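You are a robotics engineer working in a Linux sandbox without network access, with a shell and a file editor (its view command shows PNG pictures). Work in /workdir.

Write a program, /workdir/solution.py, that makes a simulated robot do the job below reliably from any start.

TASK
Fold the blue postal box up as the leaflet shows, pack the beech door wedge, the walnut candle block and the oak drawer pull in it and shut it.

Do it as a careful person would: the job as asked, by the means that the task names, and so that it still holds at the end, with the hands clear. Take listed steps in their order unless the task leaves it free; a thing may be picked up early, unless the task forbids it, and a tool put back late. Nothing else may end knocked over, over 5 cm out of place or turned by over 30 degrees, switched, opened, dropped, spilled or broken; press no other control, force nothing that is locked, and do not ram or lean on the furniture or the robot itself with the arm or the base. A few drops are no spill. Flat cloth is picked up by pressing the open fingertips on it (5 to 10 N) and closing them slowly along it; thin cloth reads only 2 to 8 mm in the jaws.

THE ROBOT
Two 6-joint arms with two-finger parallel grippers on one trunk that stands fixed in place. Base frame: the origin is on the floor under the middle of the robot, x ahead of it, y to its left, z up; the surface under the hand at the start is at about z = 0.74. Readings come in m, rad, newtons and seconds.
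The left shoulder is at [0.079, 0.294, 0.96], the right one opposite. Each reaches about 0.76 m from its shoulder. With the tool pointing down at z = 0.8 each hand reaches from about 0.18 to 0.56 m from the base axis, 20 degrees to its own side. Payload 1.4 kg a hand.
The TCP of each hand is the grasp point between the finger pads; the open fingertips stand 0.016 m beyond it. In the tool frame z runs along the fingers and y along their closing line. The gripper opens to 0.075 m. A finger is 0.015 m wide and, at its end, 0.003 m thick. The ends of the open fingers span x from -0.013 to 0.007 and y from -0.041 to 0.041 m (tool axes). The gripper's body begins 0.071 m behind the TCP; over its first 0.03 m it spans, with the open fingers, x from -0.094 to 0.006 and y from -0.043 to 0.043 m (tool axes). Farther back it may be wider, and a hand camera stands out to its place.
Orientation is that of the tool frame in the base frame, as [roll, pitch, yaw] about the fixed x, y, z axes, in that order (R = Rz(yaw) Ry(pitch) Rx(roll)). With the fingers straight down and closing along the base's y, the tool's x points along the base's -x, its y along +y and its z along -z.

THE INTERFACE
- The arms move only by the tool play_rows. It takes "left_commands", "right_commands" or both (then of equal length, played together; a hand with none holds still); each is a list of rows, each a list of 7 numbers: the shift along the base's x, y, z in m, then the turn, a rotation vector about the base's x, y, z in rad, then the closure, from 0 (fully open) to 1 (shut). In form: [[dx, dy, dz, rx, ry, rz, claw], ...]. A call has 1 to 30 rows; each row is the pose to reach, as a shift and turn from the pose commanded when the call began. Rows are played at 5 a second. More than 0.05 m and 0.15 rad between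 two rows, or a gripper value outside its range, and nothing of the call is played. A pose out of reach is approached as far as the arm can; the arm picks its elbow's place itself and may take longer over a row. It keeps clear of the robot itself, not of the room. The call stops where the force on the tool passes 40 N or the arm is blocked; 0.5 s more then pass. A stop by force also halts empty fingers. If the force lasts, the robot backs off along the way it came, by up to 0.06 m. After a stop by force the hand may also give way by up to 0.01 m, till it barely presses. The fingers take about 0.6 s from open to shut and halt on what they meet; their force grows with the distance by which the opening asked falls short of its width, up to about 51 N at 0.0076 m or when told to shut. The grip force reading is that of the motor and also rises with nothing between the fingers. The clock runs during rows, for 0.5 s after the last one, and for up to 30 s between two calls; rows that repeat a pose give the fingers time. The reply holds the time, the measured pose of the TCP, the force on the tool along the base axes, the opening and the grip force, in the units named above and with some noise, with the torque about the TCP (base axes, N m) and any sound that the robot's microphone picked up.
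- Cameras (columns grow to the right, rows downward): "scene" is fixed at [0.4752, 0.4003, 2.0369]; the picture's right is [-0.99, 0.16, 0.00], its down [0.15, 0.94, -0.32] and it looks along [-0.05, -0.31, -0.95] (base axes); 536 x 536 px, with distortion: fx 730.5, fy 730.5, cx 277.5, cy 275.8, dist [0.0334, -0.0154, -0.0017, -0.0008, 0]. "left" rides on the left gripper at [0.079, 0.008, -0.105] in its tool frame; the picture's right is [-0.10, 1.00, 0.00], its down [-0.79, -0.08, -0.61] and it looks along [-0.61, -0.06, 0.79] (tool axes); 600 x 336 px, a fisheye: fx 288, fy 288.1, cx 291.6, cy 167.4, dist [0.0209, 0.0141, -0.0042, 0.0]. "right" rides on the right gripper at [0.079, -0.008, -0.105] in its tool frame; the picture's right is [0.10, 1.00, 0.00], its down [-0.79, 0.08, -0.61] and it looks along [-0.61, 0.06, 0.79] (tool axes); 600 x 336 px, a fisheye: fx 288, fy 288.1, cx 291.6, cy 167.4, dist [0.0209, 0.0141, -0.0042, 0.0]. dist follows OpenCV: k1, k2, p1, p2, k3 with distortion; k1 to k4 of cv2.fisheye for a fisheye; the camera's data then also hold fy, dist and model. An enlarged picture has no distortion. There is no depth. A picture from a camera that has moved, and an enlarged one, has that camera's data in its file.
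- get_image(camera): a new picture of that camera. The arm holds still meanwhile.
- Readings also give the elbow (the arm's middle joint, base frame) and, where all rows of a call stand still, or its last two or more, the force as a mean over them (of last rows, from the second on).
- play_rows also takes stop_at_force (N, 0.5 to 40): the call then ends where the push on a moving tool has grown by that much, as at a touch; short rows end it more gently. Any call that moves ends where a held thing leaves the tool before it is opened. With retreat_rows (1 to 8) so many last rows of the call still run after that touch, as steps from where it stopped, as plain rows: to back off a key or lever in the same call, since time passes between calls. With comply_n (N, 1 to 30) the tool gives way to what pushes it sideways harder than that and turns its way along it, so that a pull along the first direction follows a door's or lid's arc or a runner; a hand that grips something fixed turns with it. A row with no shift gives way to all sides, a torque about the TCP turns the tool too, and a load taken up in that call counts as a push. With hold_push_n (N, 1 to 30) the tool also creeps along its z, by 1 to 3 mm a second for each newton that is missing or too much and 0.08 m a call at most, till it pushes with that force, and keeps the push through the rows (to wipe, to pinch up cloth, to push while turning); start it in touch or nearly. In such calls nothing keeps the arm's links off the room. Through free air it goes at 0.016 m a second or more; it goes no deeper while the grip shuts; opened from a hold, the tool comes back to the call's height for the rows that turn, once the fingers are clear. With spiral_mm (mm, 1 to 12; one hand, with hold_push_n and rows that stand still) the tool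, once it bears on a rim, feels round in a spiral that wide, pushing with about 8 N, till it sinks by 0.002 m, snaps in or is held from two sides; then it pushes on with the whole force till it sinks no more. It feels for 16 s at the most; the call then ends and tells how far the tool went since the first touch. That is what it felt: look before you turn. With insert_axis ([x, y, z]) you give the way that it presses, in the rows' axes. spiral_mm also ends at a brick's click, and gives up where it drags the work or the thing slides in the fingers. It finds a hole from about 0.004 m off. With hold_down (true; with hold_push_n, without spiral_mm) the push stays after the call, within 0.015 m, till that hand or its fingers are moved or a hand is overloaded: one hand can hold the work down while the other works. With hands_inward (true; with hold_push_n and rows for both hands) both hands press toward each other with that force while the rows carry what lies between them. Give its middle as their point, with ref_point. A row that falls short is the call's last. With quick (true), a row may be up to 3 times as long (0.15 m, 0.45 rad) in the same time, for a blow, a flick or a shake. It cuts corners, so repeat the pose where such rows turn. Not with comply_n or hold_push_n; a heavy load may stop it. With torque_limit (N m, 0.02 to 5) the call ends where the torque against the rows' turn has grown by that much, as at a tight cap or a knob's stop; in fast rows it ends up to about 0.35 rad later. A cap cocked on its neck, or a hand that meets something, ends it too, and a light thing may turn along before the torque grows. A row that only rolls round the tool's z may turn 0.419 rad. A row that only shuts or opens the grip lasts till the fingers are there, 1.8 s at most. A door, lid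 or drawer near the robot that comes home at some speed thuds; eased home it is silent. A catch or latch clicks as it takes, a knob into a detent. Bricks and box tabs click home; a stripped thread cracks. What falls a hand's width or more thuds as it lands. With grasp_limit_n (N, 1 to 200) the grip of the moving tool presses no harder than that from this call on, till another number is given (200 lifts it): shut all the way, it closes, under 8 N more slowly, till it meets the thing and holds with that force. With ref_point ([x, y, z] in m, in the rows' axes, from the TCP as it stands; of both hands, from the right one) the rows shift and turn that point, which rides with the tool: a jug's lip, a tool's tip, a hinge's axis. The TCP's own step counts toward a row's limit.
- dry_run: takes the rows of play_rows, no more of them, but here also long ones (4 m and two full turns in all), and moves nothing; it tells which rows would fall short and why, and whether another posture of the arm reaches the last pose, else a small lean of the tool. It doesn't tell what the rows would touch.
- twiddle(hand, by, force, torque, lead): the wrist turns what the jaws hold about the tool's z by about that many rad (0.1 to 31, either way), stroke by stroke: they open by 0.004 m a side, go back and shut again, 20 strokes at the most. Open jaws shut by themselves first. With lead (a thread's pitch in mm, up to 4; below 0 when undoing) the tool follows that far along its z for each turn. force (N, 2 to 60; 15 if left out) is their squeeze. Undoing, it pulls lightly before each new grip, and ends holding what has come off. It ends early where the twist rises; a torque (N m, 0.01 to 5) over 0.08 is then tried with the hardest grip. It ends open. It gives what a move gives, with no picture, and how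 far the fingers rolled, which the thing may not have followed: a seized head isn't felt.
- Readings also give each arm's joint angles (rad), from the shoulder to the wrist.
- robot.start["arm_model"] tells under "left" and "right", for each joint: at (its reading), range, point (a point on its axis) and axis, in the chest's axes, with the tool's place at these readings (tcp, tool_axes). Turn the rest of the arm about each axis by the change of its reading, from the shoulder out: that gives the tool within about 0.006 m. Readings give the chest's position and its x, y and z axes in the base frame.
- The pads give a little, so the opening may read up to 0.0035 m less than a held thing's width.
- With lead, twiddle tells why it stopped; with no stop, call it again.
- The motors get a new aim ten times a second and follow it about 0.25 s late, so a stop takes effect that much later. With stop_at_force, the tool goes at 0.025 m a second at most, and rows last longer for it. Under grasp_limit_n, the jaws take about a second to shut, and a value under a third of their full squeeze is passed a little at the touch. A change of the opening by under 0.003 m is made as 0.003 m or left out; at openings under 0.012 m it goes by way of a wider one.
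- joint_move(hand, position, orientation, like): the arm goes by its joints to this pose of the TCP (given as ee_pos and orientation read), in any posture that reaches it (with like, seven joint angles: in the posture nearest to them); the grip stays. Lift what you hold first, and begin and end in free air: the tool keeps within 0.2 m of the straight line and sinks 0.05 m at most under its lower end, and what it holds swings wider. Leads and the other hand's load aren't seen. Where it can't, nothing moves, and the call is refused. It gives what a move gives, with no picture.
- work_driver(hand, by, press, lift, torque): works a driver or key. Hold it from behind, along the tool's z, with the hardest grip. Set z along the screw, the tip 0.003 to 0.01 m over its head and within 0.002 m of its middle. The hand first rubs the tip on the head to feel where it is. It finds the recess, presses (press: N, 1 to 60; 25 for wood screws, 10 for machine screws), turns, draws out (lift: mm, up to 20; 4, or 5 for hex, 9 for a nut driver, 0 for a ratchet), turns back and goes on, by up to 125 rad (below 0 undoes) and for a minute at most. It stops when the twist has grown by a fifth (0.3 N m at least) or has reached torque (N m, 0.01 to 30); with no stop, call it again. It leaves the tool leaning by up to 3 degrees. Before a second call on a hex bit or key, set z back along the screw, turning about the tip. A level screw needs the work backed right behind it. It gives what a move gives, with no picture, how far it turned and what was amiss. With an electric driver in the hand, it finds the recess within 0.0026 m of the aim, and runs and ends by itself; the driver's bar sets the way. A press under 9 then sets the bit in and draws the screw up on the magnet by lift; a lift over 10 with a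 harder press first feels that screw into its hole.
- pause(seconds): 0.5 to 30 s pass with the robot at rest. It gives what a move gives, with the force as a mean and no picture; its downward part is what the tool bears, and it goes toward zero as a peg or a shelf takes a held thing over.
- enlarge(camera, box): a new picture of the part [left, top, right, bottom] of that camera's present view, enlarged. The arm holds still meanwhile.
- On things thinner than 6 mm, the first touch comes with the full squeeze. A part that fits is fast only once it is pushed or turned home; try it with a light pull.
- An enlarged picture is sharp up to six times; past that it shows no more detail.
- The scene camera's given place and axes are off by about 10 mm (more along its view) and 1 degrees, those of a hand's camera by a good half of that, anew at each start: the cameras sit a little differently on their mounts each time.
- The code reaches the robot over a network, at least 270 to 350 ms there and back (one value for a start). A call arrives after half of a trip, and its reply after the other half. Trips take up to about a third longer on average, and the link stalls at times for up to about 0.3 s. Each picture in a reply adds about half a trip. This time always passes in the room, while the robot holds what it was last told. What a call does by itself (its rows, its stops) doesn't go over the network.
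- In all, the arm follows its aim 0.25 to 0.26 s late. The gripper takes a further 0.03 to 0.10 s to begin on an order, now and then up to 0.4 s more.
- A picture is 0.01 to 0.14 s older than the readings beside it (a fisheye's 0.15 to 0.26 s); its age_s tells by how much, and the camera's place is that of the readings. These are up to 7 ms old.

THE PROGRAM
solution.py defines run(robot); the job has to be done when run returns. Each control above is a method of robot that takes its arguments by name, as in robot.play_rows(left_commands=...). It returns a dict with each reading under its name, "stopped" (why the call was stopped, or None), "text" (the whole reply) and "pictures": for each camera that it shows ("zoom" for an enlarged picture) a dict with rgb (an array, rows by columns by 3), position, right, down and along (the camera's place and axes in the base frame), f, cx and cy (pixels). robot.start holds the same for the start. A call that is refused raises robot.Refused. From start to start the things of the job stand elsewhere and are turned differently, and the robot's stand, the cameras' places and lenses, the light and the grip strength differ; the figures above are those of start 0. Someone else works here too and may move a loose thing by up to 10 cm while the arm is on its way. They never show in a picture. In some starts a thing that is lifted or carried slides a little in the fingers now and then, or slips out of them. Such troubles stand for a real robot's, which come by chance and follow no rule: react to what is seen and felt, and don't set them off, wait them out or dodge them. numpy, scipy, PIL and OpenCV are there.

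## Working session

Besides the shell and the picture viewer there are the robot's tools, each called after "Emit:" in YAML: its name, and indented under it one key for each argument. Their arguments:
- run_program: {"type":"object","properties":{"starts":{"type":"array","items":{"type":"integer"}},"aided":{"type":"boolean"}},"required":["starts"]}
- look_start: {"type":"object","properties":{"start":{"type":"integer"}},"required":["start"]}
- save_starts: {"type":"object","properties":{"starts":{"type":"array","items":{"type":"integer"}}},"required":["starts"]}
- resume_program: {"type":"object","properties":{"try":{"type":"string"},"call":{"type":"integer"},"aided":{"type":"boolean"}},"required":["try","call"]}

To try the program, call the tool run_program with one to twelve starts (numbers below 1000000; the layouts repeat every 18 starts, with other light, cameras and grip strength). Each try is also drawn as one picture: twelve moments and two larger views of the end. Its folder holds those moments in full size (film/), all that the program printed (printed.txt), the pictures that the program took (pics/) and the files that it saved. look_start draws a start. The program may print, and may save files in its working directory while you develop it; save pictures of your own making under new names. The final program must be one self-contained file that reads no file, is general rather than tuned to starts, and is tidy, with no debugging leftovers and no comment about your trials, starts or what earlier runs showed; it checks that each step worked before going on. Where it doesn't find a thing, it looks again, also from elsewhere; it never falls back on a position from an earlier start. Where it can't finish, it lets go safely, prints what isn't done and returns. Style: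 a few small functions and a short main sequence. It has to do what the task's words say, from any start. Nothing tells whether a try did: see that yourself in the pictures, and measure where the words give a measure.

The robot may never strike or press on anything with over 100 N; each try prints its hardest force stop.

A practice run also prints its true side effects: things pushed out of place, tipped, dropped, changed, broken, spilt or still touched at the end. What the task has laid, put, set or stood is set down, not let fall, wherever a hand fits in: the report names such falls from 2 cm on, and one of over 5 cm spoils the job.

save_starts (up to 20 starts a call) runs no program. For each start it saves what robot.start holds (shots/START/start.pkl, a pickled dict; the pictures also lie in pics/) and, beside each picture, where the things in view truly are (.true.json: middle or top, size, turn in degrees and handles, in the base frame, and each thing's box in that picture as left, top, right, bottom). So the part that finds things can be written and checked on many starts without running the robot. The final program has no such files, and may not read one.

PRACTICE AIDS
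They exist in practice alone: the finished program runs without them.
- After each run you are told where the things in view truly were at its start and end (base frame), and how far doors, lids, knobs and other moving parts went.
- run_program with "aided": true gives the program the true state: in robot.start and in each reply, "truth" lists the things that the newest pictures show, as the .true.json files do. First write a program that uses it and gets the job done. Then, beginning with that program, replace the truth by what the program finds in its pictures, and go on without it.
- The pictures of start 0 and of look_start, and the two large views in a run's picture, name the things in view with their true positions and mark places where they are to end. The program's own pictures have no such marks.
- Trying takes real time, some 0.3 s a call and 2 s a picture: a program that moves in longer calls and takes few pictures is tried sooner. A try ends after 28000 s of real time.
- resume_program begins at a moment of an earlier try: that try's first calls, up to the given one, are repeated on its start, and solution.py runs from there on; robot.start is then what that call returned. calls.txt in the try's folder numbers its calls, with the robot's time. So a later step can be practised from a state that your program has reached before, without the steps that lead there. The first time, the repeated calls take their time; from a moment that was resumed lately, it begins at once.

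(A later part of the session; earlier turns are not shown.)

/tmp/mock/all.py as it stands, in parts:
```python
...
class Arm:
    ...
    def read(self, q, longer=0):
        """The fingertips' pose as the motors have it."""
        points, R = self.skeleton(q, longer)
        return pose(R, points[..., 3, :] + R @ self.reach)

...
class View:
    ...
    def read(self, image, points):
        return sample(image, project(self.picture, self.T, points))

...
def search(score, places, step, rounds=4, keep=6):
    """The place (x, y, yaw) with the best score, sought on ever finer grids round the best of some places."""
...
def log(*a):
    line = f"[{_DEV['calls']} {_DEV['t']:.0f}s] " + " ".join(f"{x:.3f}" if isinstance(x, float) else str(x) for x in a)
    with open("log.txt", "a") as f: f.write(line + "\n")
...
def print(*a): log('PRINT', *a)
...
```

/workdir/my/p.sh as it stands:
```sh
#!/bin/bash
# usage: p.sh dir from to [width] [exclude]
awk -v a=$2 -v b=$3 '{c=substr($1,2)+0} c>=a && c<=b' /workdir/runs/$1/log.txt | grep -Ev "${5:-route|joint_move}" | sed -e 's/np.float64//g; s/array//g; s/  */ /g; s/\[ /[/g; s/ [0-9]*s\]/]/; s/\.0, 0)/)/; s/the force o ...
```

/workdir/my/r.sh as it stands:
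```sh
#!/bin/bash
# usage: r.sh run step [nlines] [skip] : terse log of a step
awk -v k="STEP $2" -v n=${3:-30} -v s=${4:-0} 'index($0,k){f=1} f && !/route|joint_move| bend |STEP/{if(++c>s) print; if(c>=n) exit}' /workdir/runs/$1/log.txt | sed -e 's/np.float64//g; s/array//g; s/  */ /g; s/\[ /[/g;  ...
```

```bash
cd /workdir && ls runs/066_start14/ runs/066_start14/film | head -60 | tr '\n' ' '; sed -n 1,114p src/j_setup.py
```

```text
runs/066_start14/: calls.txt ck_0.pkl ck_1.pkl ck_2.pkl ck_3.pkl ck_4.pkl ck_5.pkl film film.png item_0160.pkl item_0161.pkl item_0162.pkl item_0186.pkl item_0187.pkl item_0188.pkl item_0216.pkl item_0217.pkl item_0218.pkl item_0230.pkl item_0231.pkl item_0232.pkl item_0244.pkl item_0245.pkl item_0246.pkl item_0258.pkl item_0259.pkl item_0260.pkl item_0296.pkl item_0297.pkl item_0298.pkl item_0310.pkl item_0311.pkl item_0312.pkl item_0325.pkl item_0326.pkl item_0327.pkl item_0340.pkl item_0341.pkl item_0342.pkl item_0359.pkl item_0360.pkl item_0361.pkl item_0374.pkl item_0375.pkl item_0376.pkl item_0389.pkl item_0390.pkl item_0391.pkl item_0404.pkl item_0405.pkl item_0406.pkl item_0421.pkl item_0422.pkl item_0423.pkl item_0435.pkl item_0436.pkl item_0437.pkl item_0499.pkl item_0500.pkl 

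# ---------------------------------------------------------------- finding everything

def closer(bench, view, points):
    """The scene camera's view enlarged round some points; a hand's view as it is."""
    return view if view.picture.get("model") == "fisheye" else bench.scene_view(points)


def spot(bench, name, view):
    """Looks for an item on the table, and closely at what seems to be it."""
    T = spot_item(view, name, [item_block(*item) for item in bench.items.items()] + bench.contents())
    if T is None:
        return False
    close = past_walls(closer(bench, view, apply(T, 2 * item_corners(name))), bench.box, T[:3, 3])
    T, (match,) = fit_item([close], name, place_of(T), [0.018, 0.018, np.pi])
    log("spot", name, place_of(T), match)
    if match > 0.35:
        bench.items[name] = T
    return match > 0.35


def review(bench):
    """Looks whether the items on the table still lie where they did, and else round about."""
    bench.stand_by()
    for name, T in list(bench.items.items()):
        if not refit(bench, name):
            del bench.items[name]
            if not spot(bench, name, bench.scene_view()) or np.linalg.norm((bench.items[name] - T)[:3, 3]) > 0.13:
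                bench.items[name] = T


def survey(bench):
    """Finds the blank, the leaflet and the items, with the arms out of the way."""
    view = bench.scene_view()
    bench.leaflet = find_leaflet(view) or bench.leaflet
    blank = find_box([view], Box(np.eye(4))) or find_box([bench.hand_view(arm) for arm in bench.hands.arms], Box(np.eye(4)))
    if blank is None or not bench.leaflet:
        raise Failed("the blank or the leaflet isn't to be seen")
    bench.box, bench.items = blank, {}
    for name in SIZES:
        spot(bench, name, view)
    feet = apply(bench.leaflet[0][0] @ inv(LEAFLET_FACE), [[x, y, 0] for x in (-0.21, 0.21) for y in (0, 0.15)])
    known = np.vstack([apply(blank.T, 0.8 * blank.corners()), feet, *(apply(T, item_corners(name)) for name, T in bench.items.items())])
    bench.table = find_table(view, known)


def viewpoints(bench, arm):
    """Joint angles from which a hand's camera sees much of the blank, each as unlike those before as can be."""
    middle = (HOME + bench.box.T[:2, 3]) / 2
    places = np.r_[middle, TABLE + 0.11] + bench.rng.uniform(-1, 1, (2500, 3)) * [0.12, 0.2, 0.035]
    T = pose(leaning(*(bench.rng.uniform(0, 1, (2500, 3)) * [2 * np.pi, 2 * np.pi, 0.75]).T), places)
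    q, middles, radii, room = elbow_room(arm, T, JAW, 0 * Z, bench.things(), [])
    other = bench.hands.other(arm)
    room = np.minimum(room, ball_gap((middles[0], radii), arm_balls(other, standby(other), JAW)) - 0.08)
    rim = apply(inv(T @ arm.mount) @ bench.box.T, EDGES[EDGES[:, 6] > 0, :3][::4])
    x, y = np.moveaxis(project(bench.hands.robot.start["pictures"][arm.side], np.eye(4), rim), -1, 0)
    seen = (np.abs(x - 300) < 270) & (y > 20) & (y < np.where(np.abs(x - 300) < 150, 150, 310)) & (rim[..., 2] > 0)
    sight = (seen / np.linalg.norm(rim, axis=-1).clip(0.25)).sum(1) * (room > 0.012)
    q = q[np.argsort(-sight)[:max((sight > 0.5 * sight.max()).sum(), 20)]]
    picked = [0]
    for _ in range(9):
        picked.append((np.abs(q[:, None] - q[picked]) * [2, 2, 2, 1, 1.5, 0.7]).sum(-1).min(1).argmax())
    return sorted(q[picked], key=lambda angles: angles[5])


def tour(bench, arm):
    """Pictures of the blank by a hand's camera, each with the joints' angles and the ways they came."""
    other, shots = bench.hands.other(arm), []
    for q in viewpoints(bench, arm):
        bench.travel({arm: q} if shots else {arm: q, other: standby(other)}, {arm: JAW})
        shots.append((bench.hands.picture(arm.side), arm.q, arm.way))
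    return shots


def sightings(arm, shots, blank):
    """Where an arm's camera stood for each shot that shows the blank, and where the fingertips are in its pictures."""
    sights = []
    for picture, q, way in shots:
        if sight := sight_blank(View(picture, arm.camera(q, way), (0.02, 0.08)), blank):
            sights.append((q, way, inv(blank.T) @ sight[0], sight[1]))
    if len(sights) < 6:
        raise Failed("a hand's camera doesn't find the blank")
    return sights, shots[0][0], fingertip_pixels(arm, [shot[0] for shot in shots])


def blank_in_scene(bench):
    """The blank's pose by the scene camera alone."""
    view = bench.scene_view(apply(bench.box.T, bench.box.corners()), (0.01, 0.02))
    sight = sight_blank(view, bench.box)
    if sight is None:
        raise Failed("the scene camera doesn't find the blank")
    return view.T @ inv(sight[0]) @ bench.box.T


def calibrate(bench):
    """Measures the errors of the arms and the cameras on views of the flat blank."""
    bench.leaflet = find_leaflet(bench.scene_view())
    bench.stand_by()
    survey(bench)
    before = blank_in_scene(bench)
    tours = {arm: tour(bench, arm) for arm in bench.hands.arms}
    bench.stand_by()
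    after = blank_in_scene(bench)
    blank = bench.box.T
    for _ in range(3):
        blank, errors, misfit = fit_arms({arm: sightings(arm, tours[arm], Box(blank)) for arm in tours}, place_of(blank))
        bench.hands.left.error, bench.hands.right.error = errors
    if misfit > 0.8 or np.abs(place_of(inv(before) @ after)).max() > 0.005:
        raise Failed("the views of the blank don't agree")
    bench.scene, bench.margin = blank @ inv(after) @ bench.scene, 0
    survey(bench)
    bench.box = Box(blank)
    bench.look()
```

```bash
cd /workdir && ls runs/066_start14/film runs/066_start14/pics | grep -E "film|png" | grep -E "^(0|1)[0-9]\.png|22[0-9]|24[0-9]" | tr '\n' ' '; ls runs/066_start14/film | head -20 | tr '\n' ' '; grep -n "def find_table" -A22 src/e_see.py; grep -n "def inside" -A6 src/e_see.py
```

```text
220_zoom.png 221_zoom.png 222_zoom.png 224_right.png 225_zoom.png 246_right.png 247_zoom.png 248_scene.png 00_0s.png 01_53s.png 02_113s.png 03_162s.png 04_264s.png 05_433s.png 06_644s.png 07_774s.png 08_906s.png 09_1015s.png 10_1218s.png 11_1428s.png 140:def find_table(view, known):
141-    """The outline of the table round some points that are known to be on it."""
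142-    top, _, bench = from_above(view, 0)
143-    within = inside(hull(known), top)
144-    broad = (blurred(bench, 2.5) > 0.85) & (within > -0.13)
145-    labels = cv2.connectedComponents(np.uint8(broad | (within > 0)))[1]
146-    return cv2.approxPolyDP(np.float32(hull(top[labels == labels.flat[within.argmax()]])), 0.004, True)[:, 0].astype(float)
147-
148-
149-def spot_item(view, name, taken):
150-    """The pose of an item on the bench, off the blocks taken, or None."""
151-    top, tones, bench = from_above(view, 0.02)
152-    share = blurred(bench, 12)
153-    ground = blurred(tones * bench[..., None], 12) / (share[..., None] + 1e-6)
154-    alike = like_wood(name, *cv2.split(tones - ground)) * (tones[..., 1] + tones[..., 2] > 0.2)
155-    likely = (blurred(alike, 3) - 1.6 * blurred(alike, 14)) * ramp(share, 0.15, 0.45) * (gaps((top, 0), taken) > 0.012)
156-    found = []
157-    for _ in range(3):
158-        spot, strength = top[np.unravel_index(likely.argmax(), likely.shape)], likely.max()
159-        likely[np.linalg.norm(top - spot, axis=-1) < 0.07] = 0
160-        T, (match,) = fit_item([view], name, spot * [1, 1, 0], [0.024, 0.024, np.pi])
161-        found.append((strength * match, T))
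162-    log("item", name, np.round([f[0] for f in found], 2))
134:def inside(polygon, points):
135-    """How far points lie inside a convex polygon."""
136-    inward = unit(np.roll(polygon, -1, 0) - polygon)[:, ::-1] * [-1, 1]
137-    return (points[..., :2] @ inward.T - (polygon * inward).sum(1)).min(-1)
138-
139-
140-def find_table(view, known):
```

View /workdir/runs/066_start14/film/06_644s.png

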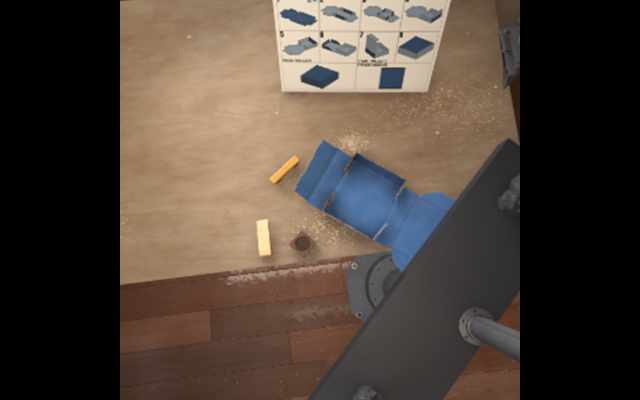

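```bash
cd /workdir && my/r.sh 066_start3 5 200 0 125 | grep -E "NIP|look|LOOK|PRINT|plan|SLIDE|TEXT" | head -30
```

```text
[252] plan ['flap'] 0.020 right p[-40. 298. 58.] cam 0 lean 0 to -90
[255] look 0.83 0.1s moved 2 err 1.9 1.3 0.0 | 
[255] NIP flap 0 12 2 toward 0.14 far 0.40 pitch 0
[260] look 0.82 0.2s moved 2 err 1.9 1.5 0.0 bE+:+3 | 
[260] NIP flap 8 12 2 toward 0.14 far 0.40 pitch 0
[265] look 0.81 0.2s moved 1 err 1.8 1.9 0.1 bE+:+3 | 
[265] NIP flap 27 12 2 toward 0.14 far 0.40 pitch 0
[270] look 0.81 0.2s moved 1 err 2.1 1.4 0.1 | 
[271] plan ['wing+'] -0.004 right p[94. 205. 59.] cam 90 lean 15 to -90
[271] SLIDE from [0.393 -0.03 -174.943] to [0.44 0. -174.943]
[275] plan ['floor'] 0.020 right p[87. -0. 84.] cam 90 lean 0 to -180
[278] look 0.76 0.1s moved 4 err -1.9 0.4 0.1 bE+:+3 | 
[285] look 0.80 0.1s moved 3 err 1.0 0.0 0.0 bE+:+4 fE+:-3 | side+=90 box=(442, 4, -175)
[285] plan ['wing+'] 0.014 right p[94. 245. 59.] cam 90 lean 15 to -90
[288] look 0.83 0.1s moved 2 err 2.4 2.1 -0.0 bE+:+3 fE+:-3 | 
[288] NIP wing+ 0 12 2 toward -1.00 far 0.31 pitch 15
[293] look 0.72 0.2s moved 6 err 3.9 2.5 0.0 bE+:+6 fE+:-4 | 
[293] NIP wing+ 0 12 2 toward -1.00 far 0.31 pitch 15
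[298] look 0.79 0.2s moved 3 err 3.1 2.3 0.1 bE+:+4 fE+:-4 | 
[299] PRINT a panel doesn't come up
[303] look 0.83 0.1s moved 2 err 0.7 0.0 0.1 | 
[303] plan ['wing+'] 0.007 right p[95. 245. 59.] cam 90 lean 15 to -90
[306] look 0.81 0.1s moved 2 err 2.6 2.0 0.1 bE+:+3 fE+:-4 | 
[306] NIP wing+ 0 12 2 toward -0.99 far 0.30 pitch 15
[311] look 0.79 0.2s moved 4 err 3.5 2.1 0.0 bE+:+3 fE+:-4 | 
[311] NIP wing+ 0 12 2 toward -0.99 far 0.30 pitch 15
[316] look 0.76 0.2s moved 5 err 3.7 2.7 0.1 bE+:+4 fE+:-4 | 
[317] PRINT a panel doesn't come up
[321] look 0.77 0.0s moved 3 err 1.1 -0.3 0.2 | 
[321] plan ['wing+'] 0.010 right p[95. 205. 59.] cam 90 lean 15 to -90
```

```bash
cd /workdir && my/r.sh 066_start8 4 200 0 150 | grep -B4 -E "PRINT" | head -24; my/p.sh 066_start1 152 170 150 | head -20;  my/p.sh 066_start13 246 262 150 | head -20
```

```text
[260] at [1 -84 91] off [1 -2 -2] F [2 1 -4] w70 inner=108.3
[263] look 0.63 1.3s moved 6 err -4.9 0.7 -0.1 front:-5 bE+:+3 | rim=69.8 inner=108.0
[264] at [0 -73 69] off [0 2 0] F [1 0 -4] w2 inner=107.6
[265] at [45 -77 70] off [0 -1 1] F [2 -1 -4] w2 rim=70.2 inner=106.9
[265] PRINT a hand can't reach
--
[272] plan ['front'] 0.007 left p[-0. -58. 113.] cam -0 lean 15 to -0
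[275] look 0.73 0.1s moved 1 err -0.0 -1.0 -0.2 | 
[277] at [0 -76 70] off [0 0 1] F [1 1 -4] w4 inner=106.1
[278] at [44 -75 69] off [-1 0 0] F [-1 0 -4] w4 rim=70.2 inner=105.5
[278] PRINT a hand can't reach
--
[284] plan ['front'] 0.017 left p[0. -57. 113.] cam -0 lean 15 to -0
[287] look 0.73 0.1s moved 0 err -0.1 -0.7 -0.2 | 
[289] at [1 -73 70] off [1 2 1] F [2 1 -3] w2 front=51 rim=53 inner=62 fE+=91
[290] at [44 -73 71] off [-1 2 2] F [-1 -1 -3] w2 rim=51 inner=64 side+=84
[290] PRINT a hand can't reach
--
[425] at [6 156 207] off [1 1 -1] F [7 6 -4] w2 back=59 lid=11 flap=30 box=(423, -30, 179)
[426] at [6 258 127] off [2 0 0] F [1 -2 2] w2 lid=2 flap=46 bE-=83
[427] at [17 267 169] off [0 0 0] F [0 -1 -4] w36 back=20
[429] look 0.61 0.3s moved 1 err 1.5 1.5 -0.2 front:-6 rim:-8 bE+:+3 | 
[429] PRINT the back wall doesn't come up
[152] item err walnut [1. 0. -180.] [(0.754, 0)]
[152] refit walnut [0. 0.75 0. ] [0.94]
[153] item err oak [1. -0. -180.] [(0.754, 0)]
[153] refit oak [0. 0. 0.] [0.77]
[153] plan ['floor'] 0.020 right p[-90. -0. 84.] cam 90 lean 0 to -180
[156] look 0.67 0.1s moved 3 err 0.0 -1.4 0.1 frontE+:+3 | 
[164] PRINT the box isn't to be seen
[169] look 0.66 0.1s moved 382 err -1.2 0.5 -0.0 | frontE+=90? backE-=0 box=(375, -25, 110)
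[169] plan ['front ear-'] -0.005 right p[-91. -112. 75.] cam 91 lean 17 to 91 HOLD p[0. 110. 4.] cam -0 lean 12 to -0
[169] SLIDE from [0.386 -0.032 108.876] to [0.38 0. 72.873]
[246] item err walnut [1. -1. 90.] [(0.754, 0)]
[246] refit walnut [-2.25 10.5 0. ] [0.88]
[247] item err oak [-0. -0. 179.] [(0.754, 0)]
[247] refit oak [0.75 0. 0. ] [0.67]
[247] plan ['floor'] 0.020 right p[-91. -0. 84.] cam 90 lean 0 to -180
[250] look 0.52 0.1s moved 1 err -0.2 1.8 0.2 frontE-:+3 | 
[258] PRINT the box isn't to be seen
```

```bash
cd /workdir && my/p.sh 066_start1 140 150 150 | grep SLIDE; my/p.sh 066_start13 235 245 150 | grep SLIDE; my/p.sh 066_start13 259 266 150 | head -4; my/p.sh 066_start3 288 293 170; my/p.sh 066_start3 324 329 170; sed -n 1,133p src/e_see.py
```

```text
[147] SLIDE from [0.398 -0.173 97.844] to [0.42 -0.03 37.839]
[243] SLIDE from [0.374 -0.052 105.669] to [0.42 -0.03 45.664]
[263] look 0.62 0.1s moved 363 err -0.2 0.0 -0.0 | box=(374, -45, 107)
[263] plan ['front'] -1 
[263] SLIDE from [0.376 -0.046 106.848] to [0.4 -0.03 46.844]
[265] item err beech [0. -0. 1.] [(0.754, 0)]
[288] look 0.83 0.1s moved 2 err 2.4 2.1 -0.0 backE+:+3 frontE+:-3 | 
[288] NIP wing+ 0 12 2 toward -1.00 far 0.31 pitch 15
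[289] at [95 245 -3] off [6 0 -6] flex [1 2 0] [1 -1 0] F [5 0 26] w65 
[290] at [89 246 5] off [-2 1 -8] flex [-3 4 -1] [1 0 1] F [4 0 22] w55 box=(441, 4, -175)
[291] at [97 244 28] off [1 -1 -1] flex [2 -1 -3] [0 -1 0] F [0 1 -4] w75 box=(441, 4, -176)
[293] look 0.72 0.2s moved 6 err 3.9 2.5 0.0 backE+:+6 frontE+:-4 | 
[293] NIP wing+ 0 12 2 toward -1.00 far 0.31 pitch 15
[324] look 0.73 0.1s moved 3 err 2.6 2.2 0.1 backE+:+3 frontE+:-4 | 
[324] NIP wing+ 1 12 2 toward -0.96 far 0.30 pitch 15
[325] at [95 202 -4] off [6 -3 -6] flex [2 -1 0] [1 -1 0] F [3 0 27] w65 box=(435, 5, -177)
[326] at [92 203 6] off [2 -2 -7] flex [1 1 0] [1 0 0] F [6 1 23] w63 wing+=25
[327] at [98 203 29] off [2 -2 0] flex [3 -2 -2] [0 -1 0] F [0 2 -3] w75 wing+=7
[329] look 0.70 0.2s moved 3 err 3.4 2.6 0.1 backE+:+4 frontE+:-4 | 
[329] NIP wing+ 7 12 2 toward -0.96 far 0.30 pitch 15


# ---------------------------------------------------------------- finding things on the table

TABLE_MIDDLE, TABLE_SPAN = np.array([0.52, 0, 0]), np.array([0.42, 0.66, np.pi])


def grid(span, step):
    return np.stack(np.meshgrid(*[d * np.arange(-round(s / d), round(s / d) + 1) for s, d in zip(span, step)]), -1).reshape(-1, 3)


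def search(score, places, step, rounds=4, keep=6):
    """The place (x, y, yaw) with the best score, sought on ever finer grids round the best of some places."""
    for k in range(1, rounds + 2):
        scores = np.concatenate([score(flat_pose(*part.T)) for part in np.array_split(places, len(places) // 4000 + 1)])
        best = places[np.argsort(-scores)[:keep]]
        places = np.unique((best[:, None] + grid(np.ones(3), np.ones(3)) * step / 2 ** k).reshape(-1, 3).round(5), axis=0)
    return flat_pose(*best[0]), scores.max()


def place_of(T):
    return np.r_[T[:2, 3], azimuth(T[:3, 0])]


def find_box(views, box, middle=TABLE_MIDDLE, span=TABLE_SPAN):
    """Where a box folded like this one covers the most blue and the least wood."""
    flat = np.stack(np.meshgrid(np.arange(-0.13, 0.14, 0.026), np.arange(-0.18, 0.33, 0.025), 0), -1).reshape(-1, 3)
    points = np.vstack([apply(inv(box.T) @ T, flat[(flat[:, :2] @ sides[:, :2].T < sides[:, 2]).all(1)])
                        for T, sides in zip(box.frames(), BOUNDS)])

    def score(T):
        return sum(np.nansum(view.read(view.card, apply(T, points)), -1) for view in views) / len(points)
    step = np.array([0.03, 0.03, rad(12)])
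    T, share = search(score, middle + grid(span, step), step)
    return Box(T, box.angles) if share > 0.2 else None


LEAFLET_FACE = pose(about(0, -rad(30)))
DRAWINGS = np.array([[x, 0, z] for z in (0.14, 0.225) for x in (-0.152, -0.051, 0.051, 0.152)] + [[-0.101, 0, 0.05], [0.101, 0, 0.05]])


def find_leaflet(view):
    """The block that the leaflet's stand fills, if it is found by the bluish drawings on its face."""
    drawings = apply(LEAFLET_FACE, DRAWINGS)
    paper = apply(LEAFLET_FACE, DRAWINGS[:, None] + [[-0.04, 0, 0.038], [0.04, 0, 0.038], [-0.048, 0, -0.035], [0.048, 0, -0.035]])
    hue = blurred(view.hue, 0.008 / view.grain(flat_pose(*TABLE_MIDDLE)[:3, 3]))

    def score(T):
        around = view.read(hue, apply(T, paper.reshape(-1, 3))).reshape(len(T), -1, 4)
        stands_out = view.read(hue, apply(T, drawings)) - np.sort(around, -1)[..., 2]
        return np.nansum(stands_out.clip(-0.05, [0.12] * 8 + [0.4] * 2), -1)
    step = np.array([0.025, 0.025, rad(8)])
    places = TABLE_MIDDLE + grid(TABLE_SPAN + [0.06, 0.1, 0], step) + 0.15 * X
    facing = ((view.T[:3, 3] - flat_pose(*places.T)[:, :3, 3]) * (flat_pose(*places.T) @ LEAFLET_FACE)[:, :3, 1]).sum(1) < 0
    T, match = search(score, places[facing], step, keep=20)
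    log("leaflet", place_of(T), match)
    return [(T @ LEAFLET_FACE, np.array([-0.215, 0, 0]), np.array([0.215, 0.17, 0.305]))] if match > 0.5 else []


SIZES = {"beech": (0.1, 0.032, 0.028), "walnut": (0.054, 0.054, 0.028), "oak": (0.1, 0.022, 0.028)}
CUBE = np.array([[x, y, z] for x in (-0.5, 0.5) for y in (-0.5, 0.5) for z in (0, 1)])
CUBE_EDGES = np.array([(a, a + d) for a in range(8) for d in (1, 2, 4) if not a & d])


def item_corners(name):
    corners = CUBE * SIZES[name]
    if name == "beech":
        corners[[5, 7], 2] = 0.005
    if name == "oak":
        corners[::2, 2] = 0.013
    return corners


def item_match(view, name, T):
    """How well an item's outline at poses T parts its colour from the ground: 1 at the best."""
    corners = apply(T, item_corners(name))
    a, b = corners[:, CUBE_EDGES[:, 0]], corners[:, CUBE_EDGES[:, 1]]
    across = np.cross(a - view.T[:3, 3], b - view.T[:3, 3])
    sides = across @ np.swapaxes(corners - view.T[:3, 3], 1, 2)
    outward = (sides.max(-1) < 1e-9) * 1.0 - (sides.min(-1) > -1e-9)
    length = np.linalg.norm(across, axis=-1) * np.abs(outward)
    order = np.argsort(-length)[:, :7, None]
    a, b, across = (np.take_along_axis(v, order, 1)[:, :, None] for v in (a, b, unit(across) * outward[..., None]))
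    points = a + (b - a) * np.linspace(0.12, 0.88, 5)[:, None]
    across = across * np.maximum(1.3 * view.grain(points), 0.0015)[..., None]
    image = view.brown if name == "walnut" else view.yellow
    inner, outer = view.read(image, points - across), view.read(image, points + across).clip(0)
    step = np.tanh(4 * (inner - outer) / (np.abs(inner) + outer + 0.03))
    length = np.take_along_axis(length, order[..., 0], 1)
    return (np.nan_to_num(step).mean(-1) * length).sum(-1) / (np.where(np.isnan(step), 0.3, 1).mean(-1) * length).sum(-1)


def past_walls(view, box, point):
    """The view, with the colours of wood left out where the box's panels stand before a point."""
    for k, T in enumerate(box.frames()):
        if np.prod(apply(inv(T), [point + 0.014 * Z, view.T[:3, 3]])[:, 2]) < 0:
            shape = np.int32(hull(project(view.picture, view.T, apply(T, EDGES[OWNERS == k, :3]))))
            for image in (view.yellow, view.brown):
                cv2.fillConvexPoly(image, shape, np.nan)
    return view


def fit_item(views, name, middle, span, taken=()):
    """The pose within a span of some place, and off the blocks taken, at which an item matches the views best, and its match in each."""
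    step = np.array([0.006, 0.006, rad(12)])
    places = middle + grid(np.minimum(span, [1, 1, np.pi / {"beech": 1, "oak": 2, "walnut": 4}[name]]), step)
    places = places[gaps((flat_pose(*places.T)[:, :3, 3], 0), taken) > 0.008]
    T, _ = search(lambda T: sum(item_match(view, name, T) for view in views), places, step, 3, 20)
    return T, [item_match(view, name, T[None])[0] for view in views]


def like_wood(name, lighter, redder, yellower):
    """How like an item's wood a colour is that differs so much from the bench round it, in logarithms."""
    if name == "walnut":
        return ramp(lighter, -0.25, -0.5) * ramp(redder, 0, 0.08)
    if name == "oak":
        return ramp(lighter, -0.9, -0.5) * ramp(yellower, 0.2, 0.35)
    return ramp(lighter, 0.08, 0.25) * ramp(yellower - 0.4 * redder, 0, 0.06) * ramp(yellower + 0.5 * redder, 0.42, 0.3)


def from_above(view, height):
    """Points of a level plane over the table, their lightness, redness and yellowness, and which have the bench's colour."""
    x, y = np.meshgrid(*[np.arange(m - s, m + s, 0.004) for m, s in zip(TABLE_MIDDLE[:2], TABLE_SPAN + 0.06)])
    top = np.stack([x, y, TABLE + height + 0 * x], -1)
    r, g, b = (np.log(np.nan_to_num(view.read(colour, top)) + 2) for colour in view.colours)
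    bench = (np.abs(r - g - 0.18) < 0.12) & (np.abs(g - b - 0.21) < 0.13) & (np.abs(r - 2 * g + b + 0.02) < 0.1)
    return top, np.stack([g, r - g, g - b], -1), np.float32(bench & (g > np.median(np.r_[g[bench], 5]) - 0.45))


def hull(points):
    return cv2.convexHull(np.float32(points[:, :2]))[:, 0].astype(float)
```

```bash
cd /workdir && python3 - <<'E'
import re,glob
rows=[]
for f in sorted(glob.glob('runs/066_start*/log.txt')):
    L=open(f).read().split('\n')
    N=[(i,re.search(r'NIP (\S+) (-?\d+) .*toward (\S+) far (\S+) pitch (\S+)',l)) for i,l in enumerate(L) if ' NIP ' in l]
    for k,(i,m) in enumerate(N):
        if int(m[2])<4:
            nx=N[k+1][1] if k+1<len(N) else None
            ok= not(nx and nx[1]==m[1] and int(nx[2])<4)
            ws=[re.search(r' w(\d+)',l)[1] for l in L[i+1:i+3] if ' at ' in l]
            rows.append((m[1][:4],float(m[3]),float(m[4]),int(m[5]),ok,f.split('/')[1][9:],ws))
for kind in ('side','wing','flap'):
    r=[x for x in rows if x[0]==kind]
    print(kind,len(r),sum(x[4] for x in r),'pitched',[(sum(x[4] for x in r if (x[3]!=0)==p),sum(1 for x in r if (x[3]!=0)==p)) for p in (0,1)])
    for x in r:
        if not x[4]: print('   ',x)
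print([(x[1],x[3]) for x in rows if x[0]=='wing' and x[4]])
E
```

```text
Traceback (most recent call last):
  File "<stdin>", line 10, in <module>
TypeError: 'NoneType' object is not subscriptable
```

```bash
cd /workdir && cat > my/nips.py <<'E'
import re,glob,sys
rows=[]
for f in sorted(glob.glob('runs/%s_start*/log.txt'%sys.argv[1])):
    L=open(f).read().split('\n')
    N=[(i,re.search(r'NIP (\S+) (-?\d+) .*toward (\S+) far (\S+) pitch (\S+)',l)) for i,l in enumerate(L) if ' NIP ' in l]
    for k,(i,m) in enumerate(N):
        if int(m[2])<4:
            nx=N[k+1][1] if k+1<len(N) else None
            ok= not(nx and nx[1]==m[1] and int(nx[2])<4)
            ws=[x[1] for l in L[i+1:i+3] if (x:=re.search(r' w(\d+)',l))]
            rows.append((m[1][:4],float(m[3]),float(m[4]),int(m[5]),ok,f.split('/')[1][9:],ws))
for kind in ('side','wing','flap'):
    r=[x for x in rows if x[0]==kind]
    print(kind,len(r),sum(x[4] for x in r),'unpitched/pitched',[(sum(x[4] for x in r if (x[3]!=0)==p),sum(1 for x in r if (x[3]!=0)==p)) for p in (0,1)])
    for x in r:
        if not x[4]: print('   ',x)
print(sorted((x[1],x[3]) for x in rows if x[0]=='wing' and x[4]))
E
python3 my/nips.py 066
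```

```text
side 26 24 unpitched/pitched [(20, 22), (4, 4)]
    ('side', 0.12, 0.37, 0, False, '14', ['68', '55'])
    ('side', 0.16, 0.44, 0, False, '3', ['67', '55'])
wing 25 18 unpitched/pitched [(6, 7), (12, 18)]
    ('wing', 0.9, 0.39, 15, False, '0', ['62', '52'])
    ('wing', 0.25, 0.37, 0, False, '13', ['68', '66'])
    ('wing', 0.25, 0.37, 15, False, '13', ['68', '65'])
    ('wing', -1.0, 0.31, 15, False, '3', ['65', '55'])
    ('wing', -1.0, 0.31, 15, False, '3', ['63', '51'])
    ('wing', -0.99, 0.3, 15, False, '3', ['63', '52'])
    ('wing', -0.99, 0.3, 15, False, '3', ['64', '52'])
flap 9 9 unpitched/pitched [(6, 6), (3, 3)]
[(-0.96, 15), (-0.7, 15), (-0.69, 0), (-0.62, 15), (-0.59, 15), (-0.58, 15), (-0.52, -15), (-0.08, 0), (0.22, 0), (0.26, 0), (0.26, 15), (0.68, 0), (0.69, 0), (0.86, 15), (0.86, 15), (0.89, 15), (0.9, 15), (0.92, 15)]
```

```bash
cd /workdir && my/r.sh 066_start1 10 22 5 150; grep -h "left the tool" runs/066_start*/log.txt | cut -c1-220
```

```text
[590] at [30 61 97] off [0 -3 7] F [0 -1 5] w73 rim=83.9 inner=95.3 back=90 lid=40
[591] at [30 61 89] off [0 -4 9] F [-1 -1 5] w73 inner=95.2 lid=44
[592] TEXT ['stopped in row 7 (right hand): the held thing left the tool; the commanded pose is now the measured one']
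[593] at [1 -131 93] off [1 0 -1] F [1 -2 3] w10 rim=84.1 inner=95.1 back=69 lid=24 fE+=90 bE-=88 box=(420, -113, 19)
[594] at [28 68 64] off [-2 1 1] F [1 1 3] w73 back=66
[595] at [27 64 61] off [-3 1 -2] F [-7 6 2] w73 back=68 box=(420, -115, 19)
[596] at [0 -91 93] off [0 5 1] F [8 -2 -2] w10 back=66 lid=22 box=(423, -131, 16)
[596] at [30 51 65] off [0 -1 -1] F [-7 7 2] w73 
[597] at [-3 -68 88] off [-3 13 4] F [7 -2 -2] w10 box=(424, -131, 16)
[597] at [30 51 66] off [0 -1 0] F [-7 6 2] w73 
[598] at [-3 -56 87] off [-3 17 5] F [7 -3 -1] w10 
[598] at [30 51 66] off [0 -1 0] F [-4 5 1] w73 
[599] at [-4 -54 88] off [-4 18 6] F [3 -2 -2] w10 
[599] at [30 51 65] off [0 -1 -1] F [-5 5 2] w73 
[600] at [-3 -56 77] off [-3 16 6] F [0 1 3] w10 back=64 box=(424, -133, 15)
[600] at [31 50 60] off [1 -2 -1] F [2 1 4] w73 
[601] at [-2 -56 67] off [-2 16 7] F [1 1 3] w10 back=61
[160 379s] TEXT ['stopped in row 2 (right hand): the held thing left the tool; the commanded pose is now the measured one']
[140 342s] TEXT ['stopped in row 23 (right hand): the held thing left the tool; the commanded pose is now the measured one']
[592 1264s] TEXT ['stopped in row 7 (right hand): the held thing left the tool; the commanded pose is now the measured one']
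[150 343s] TEXT ['stopped in row 3 (left hand): the held thing left the tool; the commanded pose is now the measured one']
[179 405s] TEXT ['stopped in row 10 (right hand): the held thing left the tool; the commanded pose is now the measured one']
[220 494s] TEXT ['stopped in row 4 (right hand): the held thing left the tool; the commanded pose is now the measured one']
[138 326s] TEXT ['stopped in row 1 (left hand): the held thing left the tool; the commanded pose is now the measured one']
[142 336s] TEXT ['stopped in row 1 (left hand): the held thing left the tool; the commanded pose is now the measured one']
[325 678s] TEXT ['stopped in row 3 (left hand): the held thing left the tool; the commanded pose is now the measured one']
[327 683s] TEXT ['stopped in row 4 (left hand): the held thing left the tool; the commanded pose is now the measured one']
[141 326s] TEXT ['stopped in row 2 (left hand): the held thing left the tool; the commanded pose is now the measured one']
[182 426s] TEXT ['stopped in row 2 (right hand): the held thing left the tool; the commanded pose is now the measured one']
[281 620s] TEXT ['stopped in row 5 (left hand): the held thing left the tool; the commanded pose is now the measured one']
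[282 622s] TEXT ['stopped in row 4 (left hand): the held thing left the tool; the commanded pose is now the measured one']
[209 481s] TEXT ['stopped in row 4 (left hand): the held thing left the tool; the commanded pose is now the measured one']
```

```bash
cd /workdir && sed -n 163,310p src/e_see.py; cat src/c_cam.py
```

```text
    score, T = max(found, key=lambda f: f[0])
    return T if score > 0.1 else None


# ---------------------------------------------------------------- following the box

def outline(view, box, names):
    """Points of these panels' edges where a view should show blue card end: their places, the way out, their panels."""
    frames = box.frames()
    eye = apply(inv(frames), view.T[None, :3, 3])[:, 0]
    face = CARD * (eye[:, 2] > CARD / 2)
    picked = np.isin(OWNERS, [NAMES.index(name) for name in names])
    edges, owners = EDGES[picked], OWNERS[picked]
    T = frames[owners]
    points = apply(T, np.c_[edges[:, :2], face[owners]][:, None])[:, 0]
    outward = (T[:, :3, :3] @ edges[:, 3:6, None])[..., 0]
    across = view.across(points, np.cross(T[:, :3, 2], outward), outward)
    grain, sight = view.grain(points), view.T[:3, 3] - points

    def card_behind(aside):
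        """How far behind each point the line of sight a little beside it first meets card."""
        rays = apply(inv(frames), points + aside * grain[:, None] * across) - eye[:, None]
        share = (face - eye[:, 2])[:, None] / (rays[..., 2] + 1e-12)
        met = (((eye[:, None] + share[..., None] * rays)[..., :2] @ np.swapaxes(BOUNDS[..., :2], 1, 2)) < BOUNDS[:, None, :, 2]).all(-1)
        return (np.where(met & (share > 0), share, np.inf).min(0) - 1) * np.linalg.norm(sight, axis=1)
    inner, outer = card_behind(-2.5), card_behind(2.5)
    strip = edges[:, 6] * CARD * (outward * unit(sight)).sum(1) / grain
    clear = (inner > -0.008) & np.isfinite(inner) & (np.isinf(outer) | (outer > 0.008) & (strip > 2))
    clear &= np.isfinite(view.read(view.hue, points))
    return points[clear], across[clear] * grain[clear, None], owners[clear]


def blue_ends(view, points, across, reach):
    """How many pixels beyond each point the blue ends; nan where it doesn't within reach."""
    steps = np.arange(-reach - 3, reach + 3.01, 0.5)
    pixels = project(view.picture, view.T, points[:, None] + across[:, None] * steps[:, None])
    blue, hue = sample(view.blue, pixels), sample(view.hue, pixels)
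    before, fall, after = (blue[:, k:k - 12] - blue[:, k + 4:k - 8] for k in (3, 4, 5))
    ends = (hue[:, 1:-11] > 0.14) & (np.minimum(hue[:, 9:-3], hue[:, 11:-1]) < -0.02) & (fall > 6) & (fall >= before) & (fall > after)
    offsets = np.where(ends, steps[6:-6] + 0.25 * (before - after) / np.minimum(before - 2 * fall + after, -1e-6), np.inf)
    nearest = offsets[np.arange(len(points)), np.abs(offsets).argmin(1)]
    return np.where(np.isfinite(nearest), nearest, np.nan)


def fit_box(views, box, spread, reaches, names=NAMES):
    """Moves the box (x, y, yaw), its creases and the cameras, each by about its spread, till edges and pictures agree.

    Gives the box, the views, the covariance of all these figures, and each edge point's panel and misfit."""
    spread = np.r_[spread, np.repeat([view.doubt for view in views], 3)]
    x, seen, now = np.zeros(len(spread)), [copy(view) for view in views], box
    for reach in reaches:
        creases = np.array([now.T @ now.crease(name) for name in NAMES[1:]])
        rows, offsets, panels = [], [], []
        for k, view in enumerate(seen):
            points, across, owners = outline(view, now, names)
            pull, cameras = across / (across ** 2).sum(1, keepdims=True), np.zeros((len(points), len(views), 6))
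            cameras[:, k] = -np.c_[pull, np.cross(points - view.T[:3, 3], pull)]
            folds = -(np.cross(points[:, None] - creases[:, :3, 3], pull[:, None]) * creases[:, :3, 1]).sum(-1) * MOVES[owners]
            rows.append(np.c_[pull[:, :2], np.cross(points - now.T[:3, 3], pull)[:, 2], folds, cameras.reshape(-1, 6 * len(views))])
            offsets.append(blue_ends(view, points, across, reach))
            panels.append(owners)
        rows, offsets = np.vstack(rows), np.concatenate(offsets)
        misfit = offsets
        for _ in range(5):
            weights = np.nan_to_num(1 / (1 + (4 * misfit / reach) ** 2)) / max(1, reach / 3) ** 2
            doubt = inv((rows.T * weights) @ rows + np.diag(spread ** -2.0))
            change = doubt @ ((rows.T * weights) @ np.nan_to_num(offsets) - x / spread ** 2)
            misfit = offsets - rows @ change
        x += change
        now = Box(flat_pose(*place_of(box.T) + x[:3]), {name: box.angles[name] + by for name, by in zip(NAMES[1:], x[3:])})
        for view, first, by in zip(seen, views, x[2 + len(NAMES):].reshape(-1, 6)):
            view.T = pose(turn(by[3:]) @ first.T[:3, :3], first.T[:3, 3] + by[:3])
    return now, seen, doubt, np.concatenate(panels), misfit


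def sight_blank(view, blank):
    """The true pose of a camera that sees the flat blank, and the root of its certainty; None if nothing fits."""
    rough = find_box([view], blank, place_of(blank.T), [0.06, 0.06, rad(12)])
    if rough is None:
        return None
    _, (seen,), doubt, _, misfit = fit_box([view], rough, np.full(2 + len(NAMES), 1e-6), (24, 16, 10, 6, 4, 3, 2))
    log("sight", len(misfit), (np.abs(misfit) < 1).sum(), np.nanmedian(np.abs(misfit)))
    if (np.abs(misfit) < 1).sum() < 50 or np.nanmedian(np.abs(misfit)) > 0.4:
        return None
    axes = np.kron(np.eye(2), seen.T[:3, :3])
    doubt = axes.T @ doubt[-6:, -6:] @ axes * 0.5 + np.diag(np.repeat([0.0005, 0.002], 3) ** 2)
    return blank.T @ inv(rough.T) @ seen.T, np.linalg.cholesky(inv(doubt)).T


def edge_match(views, box, names):
    """How many points of these panels' edges the views bear out, less some for those they speak against."""
    total = 0
    for view in views:
        points, across, _ = outline(view, box, names)
        inner, outer = (view.read(view.card, points + side * across) for side in (-4, 3))
        off = blue_ends(view, points, across, 3)
        total += np.where(np.isnan(off), -0.4 * ((inner < -0.5) | (outer > 0.5)), 1 - (off / 4) ** 2).sum()
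    return total


def track(views, box, guesses):
    """The box as the views show it, and the share of its edges that fit; guesses tell at what other angles it may be."""
    unsure = {name for guess in guesses for name in guess}
    moving = {name for crease in unsure for name in family(crease)}
    spread = np.r_[0.015, 0.015, 0.08, [rad(4 if abs(box.angles[name]) > 0.08 or name in unsure else 0.7) for name in NAMES[1:]]]
    now, seen = fit_box(views, box, np.r_[spread[:3], spread[3:] / 3], (24, 14, 8, 5), set(NAMES) - moving)[:2]
    now = now.folded(max(guesses, default={}, key=lambda guess: edge_match(seen, now.folded(guess), moving)
                         - 2 * sum(abs(guess[name] - box.angles[name]) for name in guess)))
    now, _, _, _, misfit = fit_box(views, now, spread, (8, 5, 3, 2))
    return now, (np.abs(misfit) < 1.5).sum() / (len(misfit) + 30)


# ---------------------------------------------------------------- measuring the arms

FINGER_ENDS = np.array([[0.0055, -0.039, -0.002], [0.0055, 0.039, -0.002]])


def fingertip_pixels(arm, pictures):
    """The open fingers' grey ends, which stay put while blue card and wood move behind them."""
    colour = np.percentile([np.abs(p["rgb"][..., 2] - p["rgb"][..., 0].astype(float)) for p in pictures], 70, axis=0)
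    ends = []
    for x, y in project(pictures[0], arm.mount, FINGER_ENDS).astype(int):
        patch = cv2.resize(colour[y - 30:y + 40, x - 35:x + 35], None, fx=4, fy=4, interpolation=cv2.INTER_CUBIC)
        _, labels, stats, _ = cv2.connectedComponentsWithStats(np.uint8(patch < np.percentile(patch, 60) / 2))
        rows, columns = np.nonzero(labels == 1 + stats[1:, 4].argmax())
        top = rows < rows.min() + 6
        ends.append([x - 35 + (columns[top].mean() + 0.5) / 4 - 0.5, y - 30 + rows.min() / 4 - 0.5])
    return np.array(ends)


def fit_arms(tours, blank):
    """The blank's pose and the arms' errors with which all their views of it agree, and the mean misfit."""
    def misfit(x):
        seen_from = inv(flat_pose(*x[:3]))
        out = [x[3:], (x[:3] - blank) / [0.04, 0.04, 0.05]]
        for (arm, (sights, picture, pixels)), error in zip(tours.items(), x[3:].reshape(-1, 6, 6) * ARM_SPREAD):
            q, way, seen, root = (np.array(column) for column in zip(*sights))
            mount = arm.mount @ small_pose(error[2])
            off = inv(seen) @ seen_from @ arm.tip(q, way, error) @ mount
            out.append((root @ np.c_[off[:, :3, 3], turn_of(off[:, :3, :3])][..., None]).ravel())
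            out.append((project(picture, mount, FINGER_ENDS) - pixels).ravel() / 0.4)
        return np.concatenate(out)
    x, scale = np.r_[blank, np.zeros(36 * len(tours))], np.r_[0.01, 0.01, 0.02, np.ones(36 * len(tours))]
    for loss in ("soft_l1", "cauchy"):
        fit = least_squares(misfit, x, loss=loss, f_scale=2.5, max_nfev=20, x_scale=scale)
        x = fit.x
    log("fit", fit.cost, len(fit.fun), fit.x[:3], np.abs(fit.fun).max(), np.flatnonzero(np.abs(fit.fun) > 4))
    return flat_pose(*fit.x[:3]), fit.x[3:].reshape(-1, 6, 6) * ARM_SPREAD, fit.cost / len(fit.fun)


# ---------------------------------------------------------------- cameras

def camera_pose(picture):
    axes = np.array([picture["right"], picture["down"], picture["along"]]).T
    return pose(Rotation.from_matrix(axes).as_matrix(), picture["position"])


def project(picture, T, points):
    """Pixels of points for the picture's camera standing at T."""
    p = (points - T[:3, 3]) @ T[:3, :3]
    k, model = picture.get("dist"), picture.get("model")
    x, y = p[..., 0] / np.maximum(p[..., 2], 1e-3), p[..., 1] / np.maximum(p[..., 2], 1e-3)
    if model == "fisheye":
        r = np.hypot(p[..., 0], p[..., 1]) + 1e-12
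        t = np.minimum(np.arctan2(r, p[..., 2]), 1.6)
        s = t * np.polyval([k[3], k[2], k[1], k[0], 1], t * t) / r
        x, y = p[..., 0] * s, p[..., 1] * s
    elif k is not None:
        r2 = np.minimum(x * x + y * y, 1.0)
        s = np.polyval([k[4], k[1], k[0], 1], r2)
        x, y = (x * s + 2 * k[2] * x * y + k[3] * (r2 + 2 * x * x),
                y * s + k[2] * (r2 + 2 * y * y) + 2 * k[3] * x * y)
    return np.stack([picture["f"] * x + picture["cx"], picture.get("fy", picture["f"]) * y + picture["cy"]], -1)


def sample(image, pixels):
    return map_coordinates(image, [pixels[..., 1], pixels[..., 0]], order=1, cval=np.nan)


def ramp(values, low, high):
    return np.clip((values - low) / (high - low), 0, 1)


def blurred(image, by):
    return cv2.GaussianBlur(image, (0, 0), by)


class View:
    """A picture's colours, the true pose of its camera, and the doubt of that pose (m, rad)."""

    def __init__(self, picture, T, doubt=(0.002, 0.005)):
        self.picture, self.T, self.doubt = picture, T, doubt
        r, g, b = self.colours = cv2.split(blurred(picture["rgb"].astype(np.float32), 0.7))
        self.blue, self.hue = b - r, (b - r) / (b + r + 30)
        self.card = ramp(self.hue, 0.13, 0.22) - ramp(self.hue, -0.03, -0.1)      # 1 on blue, -1 on wood, 0 on grey
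        self.yellow, self.brown = (g - b) / (g + b + 200), 100 * (r - g) / (g + 30) ** 2

    def read(self, image, points):
        return sample(image, project(self.picture, self.T, points))

    def grain(self, points):
        """The size of a pixel at some points."""
        return np.linalg.norm(points - self.T[:3, 3], axis=-1) / self.picture["f"]

    def across(self, points, along, outward):
        """The way out over edges, square to them and to the line of sight."""
        across = unit(np.cross(points - self.T[:3, 3], along))
        return across * np.sign((across * outward).sum(-1, keepdims=True))
```

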